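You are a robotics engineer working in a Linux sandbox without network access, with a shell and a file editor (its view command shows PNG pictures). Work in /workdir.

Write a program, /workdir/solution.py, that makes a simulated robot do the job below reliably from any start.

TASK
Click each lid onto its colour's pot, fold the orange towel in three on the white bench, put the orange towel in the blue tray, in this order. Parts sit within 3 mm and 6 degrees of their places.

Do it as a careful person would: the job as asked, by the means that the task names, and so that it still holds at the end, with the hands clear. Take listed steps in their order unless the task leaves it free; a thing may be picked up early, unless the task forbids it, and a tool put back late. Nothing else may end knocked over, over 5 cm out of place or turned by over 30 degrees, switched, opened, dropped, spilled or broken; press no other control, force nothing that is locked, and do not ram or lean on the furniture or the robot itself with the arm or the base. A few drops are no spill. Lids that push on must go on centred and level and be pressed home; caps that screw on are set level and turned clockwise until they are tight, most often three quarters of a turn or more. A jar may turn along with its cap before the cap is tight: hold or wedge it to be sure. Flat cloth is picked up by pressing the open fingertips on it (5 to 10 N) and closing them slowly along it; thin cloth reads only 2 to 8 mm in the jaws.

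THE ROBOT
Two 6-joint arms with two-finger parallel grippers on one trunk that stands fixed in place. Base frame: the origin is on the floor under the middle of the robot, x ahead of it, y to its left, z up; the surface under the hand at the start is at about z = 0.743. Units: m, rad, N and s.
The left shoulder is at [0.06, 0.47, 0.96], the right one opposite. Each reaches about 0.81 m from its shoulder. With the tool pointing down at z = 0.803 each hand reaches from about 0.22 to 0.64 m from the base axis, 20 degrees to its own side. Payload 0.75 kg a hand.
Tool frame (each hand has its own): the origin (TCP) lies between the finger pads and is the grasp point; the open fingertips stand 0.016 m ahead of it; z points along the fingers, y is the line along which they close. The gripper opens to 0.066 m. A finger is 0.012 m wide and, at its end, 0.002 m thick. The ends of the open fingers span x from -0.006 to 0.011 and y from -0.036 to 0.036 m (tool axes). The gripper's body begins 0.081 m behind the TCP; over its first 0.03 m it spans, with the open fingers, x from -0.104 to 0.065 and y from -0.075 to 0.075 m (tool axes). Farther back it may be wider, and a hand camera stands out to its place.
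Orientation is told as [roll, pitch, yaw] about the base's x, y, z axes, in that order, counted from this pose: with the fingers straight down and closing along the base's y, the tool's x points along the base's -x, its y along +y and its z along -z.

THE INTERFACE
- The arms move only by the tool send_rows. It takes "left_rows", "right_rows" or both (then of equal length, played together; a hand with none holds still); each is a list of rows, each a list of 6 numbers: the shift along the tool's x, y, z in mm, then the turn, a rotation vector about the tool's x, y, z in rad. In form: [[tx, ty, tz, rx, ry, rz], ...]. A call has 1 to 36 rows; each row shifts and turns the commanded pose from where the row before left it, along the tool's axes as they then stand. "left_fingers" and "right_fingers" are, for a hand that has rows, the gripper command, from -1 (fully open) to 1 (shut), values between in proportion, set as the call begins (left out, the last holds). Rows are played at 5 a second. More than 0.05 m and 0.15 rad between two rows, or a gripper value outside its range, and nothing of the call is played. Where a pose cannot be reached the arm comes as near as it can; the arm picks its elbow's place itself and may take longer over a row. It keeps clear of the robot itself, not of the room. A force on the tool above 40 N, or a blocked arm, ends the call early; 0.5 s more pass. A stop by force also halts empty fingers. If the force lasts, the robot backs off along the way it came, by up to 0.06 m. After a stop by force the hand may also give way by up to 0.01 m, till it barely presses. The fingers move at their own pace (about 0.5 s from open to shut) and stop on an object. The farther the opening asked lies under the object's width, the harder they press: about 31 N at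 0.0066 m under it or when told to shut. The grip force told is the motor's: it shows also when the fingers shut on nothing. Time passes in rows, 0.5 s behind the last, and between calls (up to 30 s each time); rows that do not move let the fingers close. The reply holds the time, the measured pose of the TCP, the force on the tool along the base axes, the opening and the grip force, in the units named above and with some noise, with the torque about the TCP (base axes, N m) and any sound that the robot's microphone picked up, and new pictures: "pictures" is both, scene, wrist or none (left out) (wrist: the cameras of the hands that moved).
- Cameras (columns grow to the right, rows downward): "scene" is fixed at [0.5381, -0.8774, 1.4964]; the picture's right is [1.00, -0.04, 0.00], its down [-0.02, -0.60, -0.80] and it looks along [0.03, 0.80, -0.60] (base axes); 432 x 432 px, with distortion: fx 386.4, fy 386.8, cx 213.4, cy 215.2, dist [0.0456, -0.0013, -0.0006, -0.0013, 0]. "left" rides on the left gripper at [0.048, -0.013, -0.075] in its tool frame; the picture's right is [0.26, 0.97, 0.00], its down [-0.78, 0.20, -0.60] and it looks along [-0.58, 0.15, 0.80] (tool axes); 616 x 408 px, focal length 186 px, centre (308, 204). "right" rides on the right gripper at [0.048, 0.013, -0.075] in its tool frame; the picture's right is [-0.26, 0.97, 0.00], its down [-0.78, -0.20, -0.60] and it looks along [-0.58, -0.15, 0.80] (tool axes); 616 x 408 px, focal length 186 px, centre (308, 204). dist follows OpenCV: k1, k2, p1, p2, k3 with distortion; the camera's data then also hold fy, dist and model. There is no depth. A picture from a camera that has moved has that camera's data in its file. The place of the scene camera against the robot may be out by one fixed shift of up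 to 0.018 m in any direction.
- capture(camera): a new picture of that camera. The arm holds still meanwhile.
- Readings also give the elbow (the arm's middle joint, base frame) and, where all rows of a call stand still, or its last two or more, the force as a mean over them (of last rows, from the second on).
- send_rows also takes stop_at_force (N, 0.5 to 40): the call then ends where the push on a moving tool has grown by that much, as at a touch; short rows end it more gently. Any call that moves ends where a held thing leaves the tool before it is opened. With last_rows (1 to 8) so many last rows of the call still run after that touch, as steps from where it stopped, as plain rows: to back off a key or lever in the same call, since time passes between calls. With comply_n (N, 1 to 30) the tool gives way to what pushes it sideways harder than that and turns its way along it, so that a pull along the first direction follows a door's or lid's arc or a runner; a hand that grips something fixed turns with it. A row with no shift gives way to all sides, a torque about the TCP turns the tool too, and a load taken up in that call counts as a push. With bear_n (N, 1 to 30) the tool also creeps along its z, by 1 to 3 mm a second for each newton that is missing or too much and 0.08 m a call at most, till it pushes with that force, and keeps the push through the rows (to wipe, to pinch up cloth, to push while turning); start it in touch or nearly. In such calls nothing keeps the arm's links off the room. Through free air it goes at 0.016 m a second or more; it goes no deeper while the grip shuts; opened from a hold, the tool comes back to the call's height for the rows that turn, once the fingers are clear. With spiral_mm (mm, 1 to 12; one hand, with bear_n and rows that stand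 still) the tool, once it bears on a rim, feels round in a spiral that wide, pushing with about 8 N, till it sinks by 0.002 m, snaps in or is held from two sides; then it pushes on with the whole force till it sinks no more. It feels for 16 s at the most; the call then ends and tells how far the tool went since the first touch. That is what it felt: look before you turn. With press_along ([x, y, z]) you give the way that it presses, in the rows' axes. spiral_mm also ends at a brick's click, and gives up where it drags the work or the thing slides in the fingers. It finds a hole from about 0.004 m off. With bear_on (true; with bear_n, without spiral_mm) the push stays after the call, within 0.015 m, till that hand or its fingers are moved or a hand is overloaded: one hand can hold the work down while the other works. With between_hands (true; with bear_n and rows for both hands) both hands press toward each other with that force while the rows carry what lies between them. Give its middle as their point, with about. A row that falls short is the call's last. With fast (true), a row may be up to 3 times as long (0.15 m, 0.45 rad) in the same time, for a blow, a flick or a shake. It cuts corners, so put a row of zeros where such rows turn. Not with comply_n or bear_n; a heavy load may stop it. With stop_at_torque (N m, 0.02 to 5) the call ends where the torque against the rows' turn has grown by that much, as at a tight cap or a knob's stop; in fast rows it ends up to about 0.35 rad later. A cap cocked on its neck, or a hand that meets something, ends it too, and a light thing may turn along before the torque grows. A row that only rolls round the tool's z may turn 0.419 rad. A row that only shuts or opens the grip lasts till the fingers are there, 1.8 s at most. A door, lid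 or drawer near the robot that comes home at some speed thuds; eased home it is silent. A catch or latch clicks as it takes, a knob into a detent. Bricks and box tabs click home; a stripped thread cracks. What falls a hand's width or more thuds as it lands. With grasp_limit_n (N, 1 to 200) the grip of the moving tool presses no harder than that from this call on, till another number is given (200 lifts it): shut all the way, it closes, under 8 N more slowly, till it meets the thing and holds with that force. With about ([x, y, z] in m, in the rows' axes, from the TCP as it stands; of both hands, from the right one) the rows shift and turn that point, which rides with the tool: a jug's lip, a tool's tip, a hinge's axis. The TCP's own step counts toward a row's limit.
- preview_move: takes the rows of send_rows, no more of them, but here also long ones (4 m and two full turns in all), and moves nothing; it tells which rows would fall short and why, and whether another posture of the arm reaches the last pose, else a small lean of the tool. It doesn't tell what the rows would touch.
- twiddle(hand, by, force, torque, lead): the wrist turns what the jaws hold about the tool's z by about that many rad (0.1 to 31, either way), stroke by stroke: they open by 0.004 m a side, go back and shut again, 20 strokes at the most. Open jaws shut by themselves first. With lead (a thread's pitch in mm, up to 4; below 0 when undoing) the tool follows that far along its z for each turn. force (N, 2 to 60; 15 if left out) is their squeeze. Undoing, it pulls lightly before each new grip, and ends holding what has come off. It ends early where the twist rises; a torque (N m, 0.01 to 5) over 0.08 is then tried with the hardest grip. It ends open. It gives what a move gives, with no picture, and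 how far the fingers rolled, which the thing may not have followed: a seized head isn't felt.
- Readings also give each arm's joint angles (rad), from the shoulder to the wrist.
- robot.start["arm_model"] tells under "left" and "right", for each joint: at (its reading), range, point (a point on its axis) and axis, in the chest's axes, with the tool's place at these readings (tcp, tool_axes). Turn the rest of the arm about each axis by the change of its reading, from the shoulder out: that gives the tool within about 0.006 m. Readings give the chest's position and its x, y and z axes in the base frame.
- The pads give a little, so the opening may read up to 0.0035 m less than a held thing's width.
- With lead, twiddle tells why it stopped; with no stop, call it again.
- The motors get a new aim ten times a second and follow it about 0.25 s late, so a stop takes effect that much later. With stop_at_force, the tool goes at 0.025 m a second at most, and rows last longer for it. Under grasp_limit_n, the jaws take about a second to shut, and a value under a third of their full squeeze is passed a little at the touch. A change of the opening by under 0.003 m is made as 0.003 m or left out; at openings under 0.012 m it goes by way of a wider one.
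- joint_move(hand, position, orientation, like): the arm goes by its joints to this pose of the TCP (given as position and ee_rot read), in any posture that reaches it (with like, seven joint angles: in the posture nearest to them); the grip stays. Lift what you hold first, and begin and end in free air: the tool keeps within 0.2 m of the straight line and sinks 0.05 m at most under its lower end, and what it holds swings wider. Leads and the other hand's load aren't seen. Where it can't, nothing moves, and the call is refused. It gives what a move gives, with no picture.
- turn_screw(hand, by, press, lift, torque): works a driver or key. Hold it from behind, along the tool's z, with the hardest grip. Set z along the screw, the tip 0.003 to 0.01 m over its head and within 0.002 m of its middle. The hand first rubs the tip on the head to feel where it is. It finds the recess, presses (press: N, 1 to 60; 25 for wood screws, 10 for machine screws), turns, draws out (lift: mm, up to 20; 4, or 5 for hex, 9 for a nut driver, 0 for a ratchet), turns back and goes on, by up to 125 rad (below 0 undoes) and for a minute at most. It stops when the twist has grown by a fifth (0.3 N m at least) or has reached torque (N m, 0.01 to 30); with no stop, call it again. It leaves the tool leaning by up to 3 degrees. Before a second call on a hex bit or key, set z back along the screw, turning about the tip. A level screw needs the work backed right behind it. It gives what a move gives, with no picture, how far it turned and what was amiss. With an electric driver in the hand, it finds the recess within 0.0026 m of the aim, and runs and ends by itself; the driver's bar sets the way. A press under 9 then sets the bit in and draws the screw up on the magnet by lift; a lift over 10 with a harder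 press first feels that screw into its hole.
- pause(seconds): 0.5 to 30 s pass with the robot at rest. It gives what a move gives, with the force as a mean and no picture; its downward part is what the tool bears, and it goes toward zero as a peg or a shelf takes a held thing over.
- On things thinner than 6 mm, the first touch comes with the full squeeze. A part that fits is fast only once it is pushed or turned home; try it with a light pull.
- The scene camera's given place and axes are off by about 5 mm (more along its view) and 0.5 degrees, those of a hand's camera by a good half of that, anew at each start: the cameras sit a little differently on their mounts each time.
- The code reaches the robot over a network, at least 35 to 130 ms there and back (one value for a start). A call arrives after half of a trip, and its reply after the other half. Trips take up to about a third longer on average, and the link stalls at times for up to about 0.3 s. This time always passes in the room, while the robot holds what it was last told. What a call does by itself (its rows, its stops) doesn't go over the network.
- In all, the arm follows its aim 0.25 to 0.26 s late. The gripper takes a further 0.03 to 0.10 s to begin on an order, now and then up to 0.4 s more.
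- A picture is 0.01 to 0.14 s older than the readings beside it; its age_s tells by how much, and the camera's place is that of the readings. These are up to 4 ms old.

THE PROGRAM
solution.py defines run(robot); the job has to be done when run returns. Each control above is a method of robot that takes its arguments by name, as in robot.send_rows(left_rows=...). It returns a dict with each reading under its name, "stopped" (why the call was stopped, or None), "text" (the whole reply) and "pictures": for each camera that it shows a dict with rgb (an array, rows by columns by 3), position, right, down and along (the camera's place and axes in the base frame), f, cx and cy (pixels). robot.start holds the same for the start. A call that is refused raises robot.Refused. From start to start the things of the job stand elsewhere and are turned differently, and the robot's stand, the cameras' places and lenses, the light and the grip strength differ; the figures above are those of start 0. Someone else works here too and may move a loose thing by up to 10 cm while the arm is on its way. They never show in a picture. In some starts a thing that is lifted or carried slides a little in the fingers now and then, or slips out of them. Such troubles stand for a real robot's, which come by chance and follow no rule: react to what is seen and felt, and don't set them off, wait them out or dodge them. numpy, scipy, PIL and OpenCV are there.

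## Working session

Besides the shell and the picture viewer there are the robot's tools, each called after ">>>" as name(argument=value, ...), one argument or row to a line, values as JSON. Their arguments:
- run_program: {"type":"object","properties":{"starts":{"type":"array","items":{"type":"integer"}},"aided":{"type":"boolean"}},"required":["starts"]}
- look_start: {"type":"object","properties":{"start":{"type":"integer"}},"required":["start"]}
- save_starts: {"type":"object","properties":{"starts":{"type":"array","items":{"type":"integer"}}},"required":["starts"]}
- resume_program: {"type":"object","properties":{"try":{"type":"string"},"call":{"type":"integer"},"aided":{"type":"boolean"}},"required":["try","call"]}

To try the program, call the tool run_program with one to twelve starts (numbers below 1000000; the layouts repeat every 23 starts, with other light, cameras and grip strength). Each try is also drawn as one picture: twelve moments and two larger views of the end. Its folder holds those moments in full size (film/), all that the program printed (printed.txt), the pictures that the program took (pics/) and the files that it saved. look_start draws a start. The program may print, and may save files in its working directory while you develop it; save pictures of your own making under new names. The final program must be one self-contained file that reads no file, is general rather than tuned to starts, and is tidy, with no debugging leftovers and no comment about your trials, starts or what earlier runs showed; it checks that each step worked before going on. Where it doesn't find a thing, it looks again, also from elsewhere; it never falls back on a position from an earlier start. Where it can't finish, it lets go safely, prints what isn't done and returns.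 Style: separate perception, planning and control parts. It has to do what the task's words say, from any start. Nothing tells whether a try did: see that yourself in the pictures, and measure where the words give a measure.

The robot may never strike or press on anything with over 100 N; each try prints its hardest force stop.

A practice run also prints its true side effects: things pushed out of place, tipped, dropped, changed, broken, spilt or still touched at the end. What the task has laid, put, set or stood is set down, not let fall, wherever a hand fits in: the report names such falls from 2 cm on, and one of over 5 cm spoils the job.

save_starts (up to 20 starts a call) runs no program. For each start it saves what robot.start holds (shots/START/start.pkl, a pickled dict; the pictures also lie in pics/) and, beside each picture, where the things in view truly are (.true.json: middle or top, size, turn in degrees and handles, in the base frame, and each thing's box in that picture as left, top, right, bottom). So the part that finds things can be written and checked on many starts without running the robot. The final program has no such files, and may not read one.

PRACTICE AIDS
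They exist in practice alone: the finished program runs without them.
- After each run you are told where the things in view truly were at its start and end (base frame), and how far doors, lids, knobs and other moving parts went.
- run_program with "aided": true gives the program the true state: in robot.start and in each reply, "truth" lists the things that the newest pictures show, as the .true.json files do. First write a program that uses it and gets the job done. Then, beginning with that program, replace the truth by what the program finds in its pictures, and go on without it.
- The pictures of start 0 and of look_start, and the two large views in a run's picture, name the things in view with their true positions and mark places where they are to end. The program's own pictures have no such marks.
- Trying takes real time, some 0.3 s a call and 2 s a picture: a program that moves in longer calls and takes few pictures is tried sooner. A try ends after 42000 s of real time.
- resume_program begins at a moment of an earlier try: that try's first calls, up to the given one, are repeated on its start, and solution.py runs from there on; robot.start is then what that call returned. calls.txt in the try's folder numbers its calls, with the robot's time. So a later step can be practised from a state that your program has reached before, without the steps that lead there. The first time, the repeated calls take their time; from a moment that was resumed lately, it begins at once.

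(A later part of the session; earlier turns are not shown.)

>>> run_program(
  starts=[342],
  aided=true,
)

```text
start 342: the program ran to its end; ended at 516 s after 301 calls; force stops 1, the hardest at 40 N; side effects: none; picture: runs/055_start342/film.png
truly, at the start (base frame, m): paint pot block middle [0.645, 0.388, 0.767], turned -6.0 degrees; purple pot lid middle [0.294, 0.403, 0.748], turned -120.0 degrees; green pot lid middle [0.351, 0.296, 0.748], turned -63.0 degrees; yellow pot lid middle [0.286, 0.191, 0.748], turned 69.0 degrees; red pot lid middle [0.497, 0.164, 0.748], turned 40.0 degrees; blue pot lid middle [0.448, 0.502, 0.748], turned -178.0 degrees; orange towel middle [0.409, 0.006, 0.758], its own corners [[0.313, 0.03, 0.741], [0.443, 0.102, 0.741], [0.494, 0.029, 0.741], [0.366, -0.137, 0.742]], 29% lying open; white bench top [0.568, 0.061, 0.74], turned -91.0 degrees; blue tray top [0.444, -0.307, 0.744], turned -91.0 degrees; blue tray middle [0.444, -0.307, 0.757], turned -91.0 degrees
truly, at the end (base frame, m): paint pot block middle [0.664, 0.383, 0.767], turned -3.0 degrees; purple pot lid middle [0.612, 0.441, 0.789], turned -101.0 degrees; green pot lid middle [0.722, 0.435, 0.789], turned 8.0 degrees; yellow pot lid middle [0.606, 0.331, 0.789], turned 109.0 degrees; red pot lid middle [0.716, 0.325, 0.789], turned 67.0 degrees; blue pot lid middle [0.664, 0.383, 0.789], turned 169.0 degrees; orange towel middle [0.416, 0.101, 0.748], its own corners [[0.437, 0.069, 0.741], [0.425, -0.109, 0.741], [0.443, 0.111, 0.741], [0.376, 0.298, 0.745]], 58% lying open; white bench top [0.568, 0.061, 0.74], turned -91.0 degrees; blue tray top [0.444, -0.307, 0.744], turned -91.0 degrees; blue tray middle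 [0.444, -0.307, 0.757], turned -91.0 degrees
Not done: fold the towel in three and put it in the tray (the towel could not be folded).
```

```bash
cd /workdir; cut -c1-330 runs/055_start342/log.txt | sed 's/np.float64//g; s/array//g' | grep -v "PLAN\|sight_tray Fit.*xx"
```

```text
#5 4s < sight_tray Fit[ 0.4543 -0.314   0.7402] [ 0.5 -1.1 -1.3] [42]
#7 7s < sight_tray Fit[ 0.4587 -0.3115  0.7355] [ 0.2 -1.1 -2.4] [95]
#7 7s > find_block
#11 14s > cap yellow
#24 28s < grasp True
#35 44s < hook True
#35 44s > press yellow
#44 54s TEXT heard: snap
#45 56s > cap purple
#62 76s < grasp True
#73 92s < hook True
#73 92s > press purple
#81 101s TEXT heard: snap
#82 102s > cap red
#93 115s < grasp True
#102 127s < hook False
#113 141s < hook True
#113 141s > press red
#121 150s TEXT heard: snap
#122 152s > cap green
#133 164s < grasp True
#144 181s < hook True
#144 181s > press green
#152 190s TEXT heard: snap
#153 191s > find_block
#156 194s > slide_block_back
#156 194s > cap blue
#167 207s < grasp True
#175 219s TEXT heard: snap
#178 222s < hook True
#178 222s > find_block
#183 228s < sight_tray Fit[ 0.4733 -0.3099  0.7326] [ 2.1 -0.2 -2.3] [71]
#185 232s SEE start {} folds 0 148x227 r47 whole True 0.29 top 64 [[-89,65,4],[56,96,4],[83,11,4],[-88,-110,5]]
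#190 246s GRIP [('r', [386.4, -121.9, 5.7], [-4.8, -4.4, 17.9]), ('l', [515.3, 32.9, -0.8], [-15.5, 15.2, 17.8])] -> [('r', 0.0026, [388.5, -119.5, 5.0], [-0.61, -0.3, 13.53], 29.7), ('l', 0.0, [523.9, 40.0, -0.8], [-9.11, 9.72, 14.96], 22.8)] bench 0.7370430012929837 [(([ 0.2, -0.2,  0.2, -3.2, -1.1,  0.9]), ([ 0.0058
#191 247s LETGO [('r', 0.0026, 27, [1.0, 2.0, -3.0]), ('l', 0.0, 24, [1.0, 0.0, -4.0])]
#193 250s PINCH False [('r', 0.0656, 0), ('l', 0.0659, 18)]
#195 254s < sight_tray Fit[ 0.4734 -0.3     0.7162] [ 5.1  0.  -2.2] [74]
#197 258s SEE hem {'td': [[2, -3, -6], [5, -1, -1]], 'op': [2.6, 0.0], 'z': [27, 24], 'held': 0, 'tilt': [0, 18]} folds 0 191x236 r60 whole True 0.32 top 60 [[-131,64,4],[7,120,4],[49,45,4],[-96,-106,8]]
#202 271s STOPPED stopped in row 1 (left hand): the force on the tool passed its limit at 40 N (the readings are from after the stop); the commanded pose is now the measured one
#202 271s GRIP [('r', [397.8, -124.9, 4.0], [-6.1, -6.8, 21.5]), ('l', [529.4, 21.6, -0.0], [-19.2, 18.5, 23.3])] -> [('r', 0.0022, [400.0, -121.3, 3.9], [-4.37, -4.14, 19.95], 28.8), ('l', 0.0378, [526.5, 16.6, 0.1], [-18.61, 16.45, 24.89], 0.2)] bench 0.7373406600639264 [(([-0.7, -0. ,  0.2, -3. , -1. ,  0.2]), ([0.0
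#203 272s LETGO [('r', 0.0022, 32, [1.0, 0.0, -5.0]), ('l', 0.0378, 40, [7.0, -6.0, -3.0])]
#205 275s PINCH False [('r', 0.0659, 0), ('l', 0.0658, 24)]
#207 280s < sight_tray Fit[ 0.4681 -0.3169  0.7438] [ 0.2 -0.1 -2.4] [78]
#209 284s SEE hem {'td': [[0, -4, -4], [5, -2, -2]], 'op': [2.2, 37.8], 'z': [32, 40], 'held': 0, 'tilt': [0, 24]} folds 0 164x242 r42 whole True 0.33 top 61 [[-115,67,4],[21,126,4],[67,43,4],[-77,-105,8]]
#214 297s GRIP [('r', [425.7, -143.9, 3.7], [-5.2, -5.2, 21.1]), ('l', [534.8, 12.9, 0.2], [-19.3, 16.0, 24.4])] -> [('r', 0.0018, [424.8, -138.1, 3.5], [-3.4, -1.34, 19.68], 28.8), ('l', 0.0, [532.9, 5.7, 0.4], [-13.81, 11.84, 20.86], 22.6)] bench 0.7373126121300791 [(([-0.7,  0. ,  0.2, -3. , -1. ,  0.2]), ([0.0102, 
#215 298s LETGO [('r', 0.0018, 28, [0.0, 0.0, -4.0]), ('l', 0.0, 30, [9.0, -8.0, -4.0])]
#217 301s PINCH False [('r', 0.0659, 0), ('l', 0.0659, 30)]
#219 305s < sight_tray Fit[ 0.468  -0.317   0.7439] [ 0.2 -0.1 -2.4] [78]
#221 309s SEE hem {'td': [[3, -2, -4], [5, 2, -3]], 'op': [1.8, 0.0], 'z': [28, 30], 'held': 0, 'tilt': [0, 30]} folds 0 196x249 r80 whole True 0.35 top 62 [[-143,59,4],[-13,133,4],[45,45,5],[-81,-116,7]]
#227 325s GRIP [('l', [365.6, 83.4, 0.0], [-7.2, 7.5, 20.4])] -> [('l', 0.0118, [368.1, 80.4, -0.5], [-1.42, 1.51, 17.93], 29.0)] bench 0.7373040147360003 [(([ 0.9,  0.9, -0.3,  4.1, -3.4,  0.3]), ([-0.0184,  0.0105,  0.0042]))]
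#228 326s PINCH True [('l', 0.011, 0)]
#230 340s LETGO [('l', 0.0106, 25, [-5.0, 9.0, 2.0])]
#234 348s < sight_tray Fit[ 0.4695 -0.3065  0.7274] [ 3.   0.2 -2.1] [78]
#238 353s SEE cone {'td': [[-1, -5, 0]], 'held': [11.0], 'tilt': [0], 'op': [10.6], 'z': [25]} folds 0 138x372 r58 whole True 0.4 top 40 [[-23,-24,4],[-25,-188,7],[25,50,8],[0,190,4]]
#247 375s GRIP [('l', [349.0, 259.0, 4.6], [-1.4, 0.7, 5.2])] -> [('l', 0.0046, [348.8, 259.1, 3.9], [-1.55, 1.15, 5.51], 5.5)] bench 0.7372901518167392 [(([ 0.9,  0.9, -0.3,  4.1, -3.4,  0.3]), ([-0.0184,  0.0105,  0.0042]))]
#248 376s PINCH True [('l', 0.0038, 0)]
#250 390s LETGO [('l', 0.0027, 22, [2.0, -3.0, 2.0])]
#254 398s < sight_tray Fit[ 0.4696 -0.3059  0.7266] [ 3.1  0.1 -2.2] [78]
#258 404s SEE cone {'td': [[-1, -2, -5]], 'held': [3.8], 'tilt': [0], 'op': [2.7], 'z': [22]} folds 0 175x354 r84 whole True 0.45 top 46 [[-76,112,4],[-32,218,4],[26,-58,7],[-28,-156,4]]
#264 423s GRIP [('r', [342.0, -102.1, 4.7], [-12.7, -16.6, 22.3]), ('l', [487.0, -11.7, 1.3], [1.6, 0.4, 7.1])] -> [('r', 0.0, [347.8, -98.7, 4.4], [-5.33, -6.4, 12.83], 22.5), ('l', 0.0035, [481.8, -17.0, 1.5], [-4.06, 2.51, 8.58], 4.5)] bench 0.7372777945402053 [(([-0.7,  0.1,  0.2, -3. , -1. ,  0.1]), ([0.0104, 0.00
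#265 425s LETGO [('r', 0.0, 27, [4.0, 5.0, -5.0]), ('l', 0.0021, 29, [14.0, -11.0, -5.0])]
#267 428s PINCH False [('r', 0.0659, 24), ('l', 0.0659, 30)]
#269 433s < sight_tray Fit[ 0.4681 -0.3164  0.7432] [ 0.3 -0.1 -2.3] [79]
#273 439s SEE hem {'td': [[3, 4, -6], [4, 4, -4]], 'op': [0.0, 2.1], 'z': [27, 29], 'held': 0, 'tilt': [24, 30]} folds 0 195x354 r92 whole True 0.49 top 43 [[-81,116,4],[-16,215,4],[43,-65,6],[-42,-154,4]]
#275 448s TEXT right hand out of reach, approached as far as the arm can: row 17 (row 17: the arm would meet the other arm; short by 0.007 m and 0.0 rad)
#275 448s PINCH False [('r', 0.0539, 6), ('l', 0.0541, 24)]
#277 452s < sight_tray Fit[ 0.4705 -0.3     0.7172] [ 4.9  0.2 -2.1] [79]
#281 458s SEE hem {'held': 0, 'tilt': [6, 24]} folds 0 195x354 r90 whole True 0.49 top 43 [[-80,117,4],[-13,215,4],[42,-65,6],[-44,-154,4]]
#283 467s TEXT right hand out of reach, approached as far as the arm can: row 18 (row 18: the arm would meet the other arm; short by 0.023 m and 0.017 rad)
#283 467s TEXT the right wrist leant on something, up to 5 N
#283 467s PINCH False [('r', 0.0539, 6), ('l', 0.0541, 24)]
#285 472s < sight_tray Fit[ 0.4707 -0.2995  0.7164] [ 5.1 -0.1 -2.2] [74]
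#289 477s SEE hem {'held': 0, 'tilt': [6, 24]} folds 0 196x355 r92 whole True 0.49 top 43 [[-81,115,4],[-15,215,4],[43,-65,6],[-43,-154,4]]
#295 490s GRIP [('l', [384.7, 239.0, 1.4], [-7.7, 4.9, 22.8])] -> [('l', 0.0024, [386.2, 232.6, 1.6], [-3.09, 0.49, 18.91], 29.1)] bench 0.7372554121543612 [(([ 0.9,  0.9, -0.3,  4.1, -3.4,  0.3]), ([-0.0185,  0.0104,  0.0042]))]
#296 491s PINCH True [('l', 0.0024, 0)]
#298 506s LETGO [('l', 0.0022, 34, [-8.0, 12.0, 2.0])]
#301 516s END
```

View /workdir/view/a.jpg

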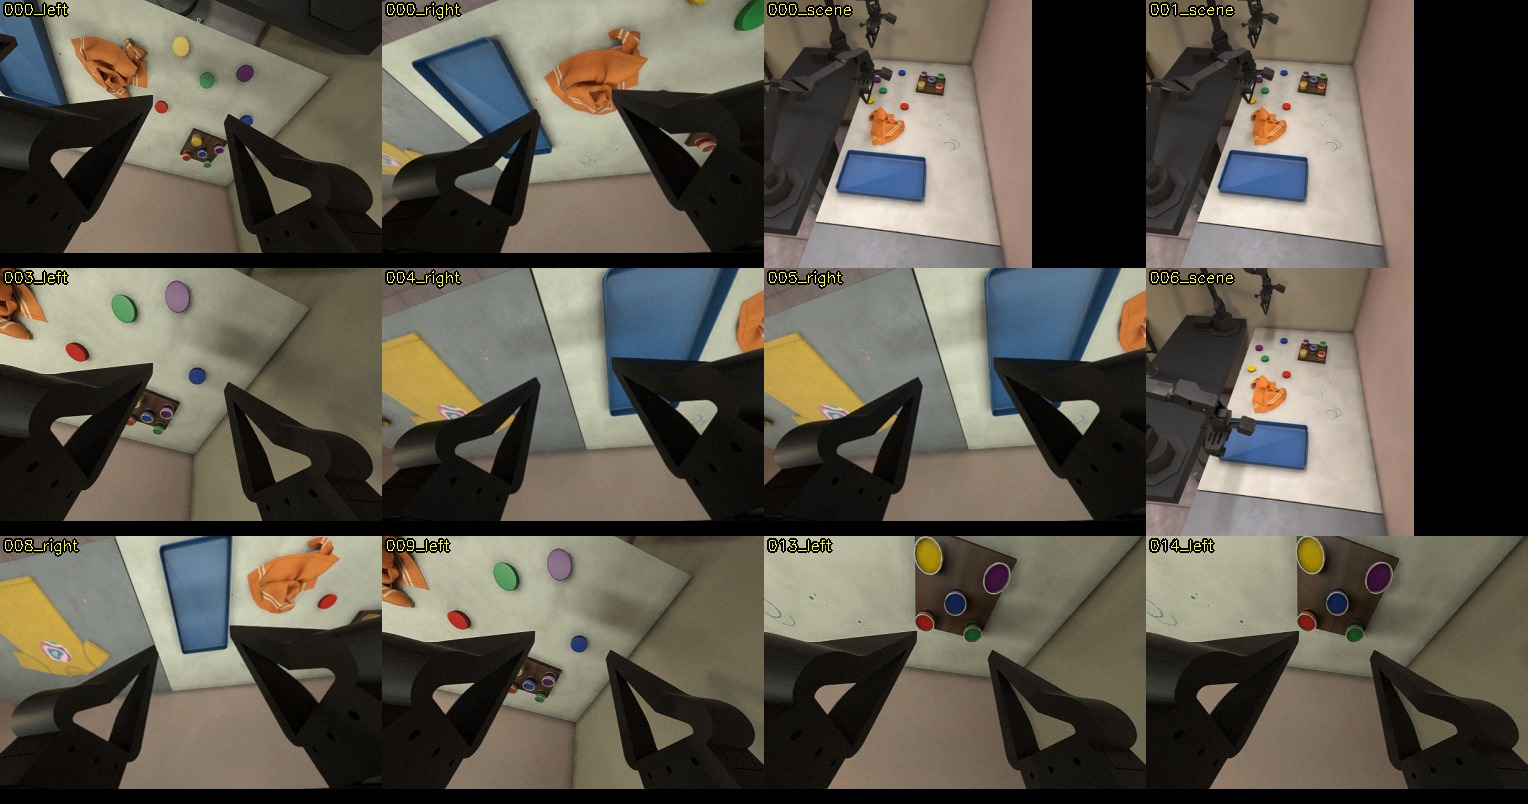

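```bash
cd /workdir; ls; wc -l src/*.py; cat build.sh; ls dev
```

```text
__pycache__
build.sh
dev
final_049.py
final_054.py
pics
runs
shots
solution.py
src
src_020
src_v1
src_v2
start0
view
    36 src/00_head.py
   159 src/10_kinematics.py
   129 src/20_camera.py
   151 src/30_fitting.py
   209 src/40_things.py
   241 src/43_towel.py
    87 src/45_survey.py
   134 src/55_planning.py
   230 src/57_cloth_planning.py
   231 src/60_control.py
    88 src/65_lookout.py
   278 src/70_lids.py
   234 src/75_hands.py
    17 src/90_run.py
  2224 total
#!/bin/bash
# build.sh [final]
cd /workdir
if [ "$1" = final ]; then cat src/*.py > solution.py; else cat src/*.py dev/trace.py dev/towel_trace.py "$@" > solution.py; fi
python -m py_compile solution.py && python -m pyflakes solution.py 2>/dev/null | grep -v TAP | head
basic.py
blockgeo.py
cal.pkl
ed.py
exp1.py
exp10.py
exp11.py
exp12.py
exp13.py
exp14.py
exp15.py
exp2.py
exp3.py
exp4.py
exp5.py
exp6.py
exp7.py
exp8.py
exp9.py
fin.py
fing.py
fing2.py
fitkin.py
fric.py
hues.py
lib.py
lint.py
mont.py
montage.py
plot.py
probe.py
pv.py
queue.json
scn.py
smoke.py
stiff.py
t.py
t2.py
t_bench.py
t_bench2.py
t_cal.py
t_cal2.py
t_cal3.py
t_expo.py
t_fold.py
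t_geo.py
t_hang.py
t_hem.py
t_hook.py
t_ideal.py
t_inner.py
t_job.py
t_lay.py
t_lean.py
t_lid.py
t_lift.py
t_miss.py
t_model.py
t_plan.py
t_play.py
t_replay.py
t_resee.py
t_seq.py
t_spot.py
t_start.py
t_stow.py
t_stripe.py
t_towel.py
t_track.py
t_track2.py
t_tray.py
t_tw0.py
t_white.py
tab.py
towel_trace.py
towels.pkl
trace.py
tv.py
tw.py
tw2.py
```

```bash
cd /workdir; ./build.sh final; cmp solution.py final_054.py && echo same; ls src; cat src/0*.py src/1*.py 2>/dev/null | head -700
```

```text
same
00_head.py
10_kinematics.py
20_camera.py
30_fitting.py
40_things.py
43_towel.py
45_survey.py
55_planning.py
57_cloth_planning.py
60_control.py
65_lookout.py
70_lids.py
75_hands.py
90_run.py
"""Clicks five lids onto the pots of their colours, folds the orange towel in three and lays it in the blue tray.

The parts, in this order: geometry, perception (pictures to poses and outlines), planning (poses and outlines to
paths) and control (paths to robot calls, with a check after each step). Units are m, rad and N, in the base frame.
"""
import collections
import copy
import itertools
from dataclasses import dataclass
from typing import Callable

import cv2
import numpy as np
from scipy import ndimage
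from scipy.linalg import block_diag
from scipy.spatial.transform import Rotation

NOMINAL_BENCH_Z, BENCH_HALF = 0.743, np.array([0.35, 0.6])

HUES = {"red": (-3, 17), "orange": (31, 17), "yellow": (58, 19), "green": (132, 28), "blue": (224, 22),
        "purple": (292, 28), "glaring orange": (39, 19)}
LID_COLOURS = ("red", "yellow", "green", "blue", "purple")

LID_RADIUS, LID_HEIGHT = 0.0243, 0.016
POT_RIM_RADIUS, POT_RIM_WIDTH, POT_HEIGHT = 0.02025, 0.002, 0.054
POT_SPOTS = 0.055 * np.array([[0, 0, 0], [1, 1, 0], [-1, 1, 0], [-1, -1, 0], [1, -1, 0]])
SEATED_LID_TOP = 0.057
BLOCK_HALF, BLOCK_THICKNESS = np.array([0.085, 0.085]), 0.0175
TRAY_HALF, TRAY_HEIGHT, TRAY_FLOOR, TRAY_FOOT_INSET = np.array([0.184, 0.104]), 0.035, 0.004, 0.004
TOWEL_LENGTH, TOWEL_WIDTH, TOWEL_DIAGONAL, CREASE = 0.38, 0.29, 0.478, 0.008
STRIPE_INSET, STRIPE_WHITE = 0.034, 0.009

FULL_OPENING, PINCH_WIDTH, SEVERAL_LAYERS = 0.066, 0.054, 0.0031
PINCH_INSET, TIP_INSET, CORNER_INSET = 0.006, 0.014, 0.02


# ======================================================================================
# Geometry and arm kinematics
# ======================================================================================

UP = np.array([0.0, 0.0, 1.0])
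FINGERS_DOWN = np.diag([-1.0, 1.0, -1.0])


def unit(v):
    v = np.asarray(v, float)
    return v / np.maximum(np.linalg.norm(v, axis=-1, keepdims=True), 1e-12)


def turn(vector):
    return cv2.Rodrigues(np.asarray(vector, float).reshape(3))[0]


def turn_vector(matrix):
    return Rotation.from_matrix(matrix).as_rotvec()


def turn_y(angle):
    c, s = np.cos(angle), np.sin(angle)
    return np.array([[c, 0, s], [0, 1, 0], [-s, 0, c]])


def turn_z(angle):
    c, s = np.cos(angle), np.sin(angle)
    return np.array([[c, -s, 0], [s, c, 0], [0, 0, 1]])


def wrap(angle, period=2 * np.pi):
    return (angle + period / 2) % period - period / 2


def heading(v):
    return float(np.arctan2(v[1], v[0]))


def direction(angle):
    return np.array([np.cos(angle), np.sin(angle)])


def across(v):
    return np.stack([-v[..., 1], v[..., 0]], -1)


def at_height(point, z):
    return np.array([point[0], point[1], z], float)


def distance(a, b):
    return float(np.linalg.norm(np.asarray(a) - np.asarray(b)))


@dataclass
class Pose:
    position: np.ndarray
    axes: np.ndarray

    def __iter__(self):
        return iter((self.position, self.axes))

    def place(self, points):
        return self.position + np.asarray(points) @ self.axes.T

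    def local(self, points):
        return (np.asarray(points) - self.position) @ self.axes

    def carry(self, inner):
        return Pose(self.place(inner.position), self.axes @ inner.axes)

    def relative(self, other):
        return Pose(self.local(other.position), self.axes.T @ other.axes)

    def shifted(self, shift):
        return Pose(self.position + shift, self.axes)

    def raised(self, height):
        return self.shifted(UP * height)

    def toward(self, other, share):
        return Pose(self.position + share * (other.position - self.position),
                    self.axes @ turn(share * turn_vector(self.axes.T @ other.axes)))


ORIGIN = Pose(np.zeros(3), np.eye(3))


def span(a, b):
    """The length of the move between two poses; a turn counts as the shift that takes as long."""
    return max(distance(a.position, b.position), 0.333 * np.linalg.norm(turn_vector(a.axes.T @ b.axes)), 1e-6)


class Kinematics:
    """A six-joint arm with a spherical wrist; the left arm mirrors the right one."""

    UPPER_ARM, ELBOW_OFFSET, FOREARM, HAND = 0.3, 0.05955, 0.3, 0.1998
    KINK = np.arctan2(ELBOW_OFFSET, UPPER_ARM)

    def __init__(self, side, model, chest):
        self.side = side
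        self.shoulder = np.round(np.array(chest) + model["point"][1], 3)
        self.limits = np.delete(np.array(model["range"]), 2, axis=0)

    def frames(self, q):
        """Joint axes, points on them, and the tool's position and axes."""
        s = -self.side
        upper = turn_z(s * q[0]) @ turn_y(q[1])
        elbow = self.shoulder + upper @ [self.ELBOW_OFFSET, 0, self.UPPER_ARM]
        fore = upper @ turn_y(q[2]) @ turn_z(s * q[3])
        wrist = elbow + fore[:, 2] * self.FOREARM
        tool = fore @ turn_y(q[4]) @ turn_z(s * q[5])
        axes = np.array([s * UP, upper[:, 1], upper[:, 1], s * fore[:, 2], fore[:, 1], s * tool[:, 2]])
        points = np.array([self.shoulder, self.shoulder, elbow, wrist, wrist, wrist])
        return axes, points, wrist + tool[:, 2] * self.HAND, tool

    def forward(self, q):
        return self.frames(q)[2:]

    def jacobian(self, q):
        axes, points, tcp, _ = self.frames(q)
        return np.vstack([np.cross(axes, tcp - points).T, axes.T])

    def stretch(self, position, axes):
        return distance(position - axes[:, 2] * self.HAND, self.shoulder)

    def inverse(self, position, axes):
        """Joint angles with the elbow up and the wrist bent down."""
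        s = -self.side
        w = position - axes[:, 2] * self.HAND - self.shoulder
        a, b = np.hypot(self.UPPER_ARM, self.ELBOW_OFFSET), self.FOREARM
        bend = np.arccos(np.clip((w @ w - a * a - b * b) / (2 * a * b), -1, 1))
        lift = np.arctan2(np.hypot(w[0], w[1]), w[2]) - np.arctan2(b * np.sin(bend), a + b * np.cos(bend))
        hand = (turn_z(heading(w)) @ turn_y(lift + bend)).T @ axes
        return np.array([s * heading(w), lift - self.KINK, bend + self.KINK, s * heading(hand[:, 2]),
                         np.arccos(np.clip(hand[2, 2], -1, 1)), s * np.arctan2(hand[2, 1], -hand[2, 0])])

    def true_pose(self, reading, errors):
        """Where the tool is when it is read at a pose; `errors` are an angle for each joint and one shift."""
        return Pose(*self.forward(self.inverse(*reading.shifted(errors[6:])) + errors[:6]))

    def reading_at(self, q, errors):
        return Pose(*self.forward(q - errors[:6])).shifted(-errors[6:])

    def within_reach(self, q):
        """The nearest joint angles that keep off the joints' ends and leave the elbow bent."""
        low = np.maximum(self.limits[:, 0] + 0.02, [-np.inf, -np.inf, self.KINK + 0.12, -np.inf, -np.inf, -np.inf])
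        return np.clip(q, low, self.limits[:, 1] - 0.02)

    def effort(self, tool):
        """Zero at an easy pose; it grows toward a joint's end, a straight elbow or a straight wrist."""
        q = self.inverse(*tool)
        beyond = self.stretch(*tool) - np.hypot(self.UPPER_ARM, self.ELBOW_OFFSET) - self.FOREARM
        bend = q[2] - self.KINK - 10 * max(beyond, 0)
        margin = min(np.min(q - self.limits[:, 0]), np.min(self.limits[:, 1] - q), bend - 0.2, q[4] - 0.15)
        return 20 * max(0.1 - margin, 0) + 2 * max(0.6 - bend, 0) + max(0.45 - q[4], 0)
```

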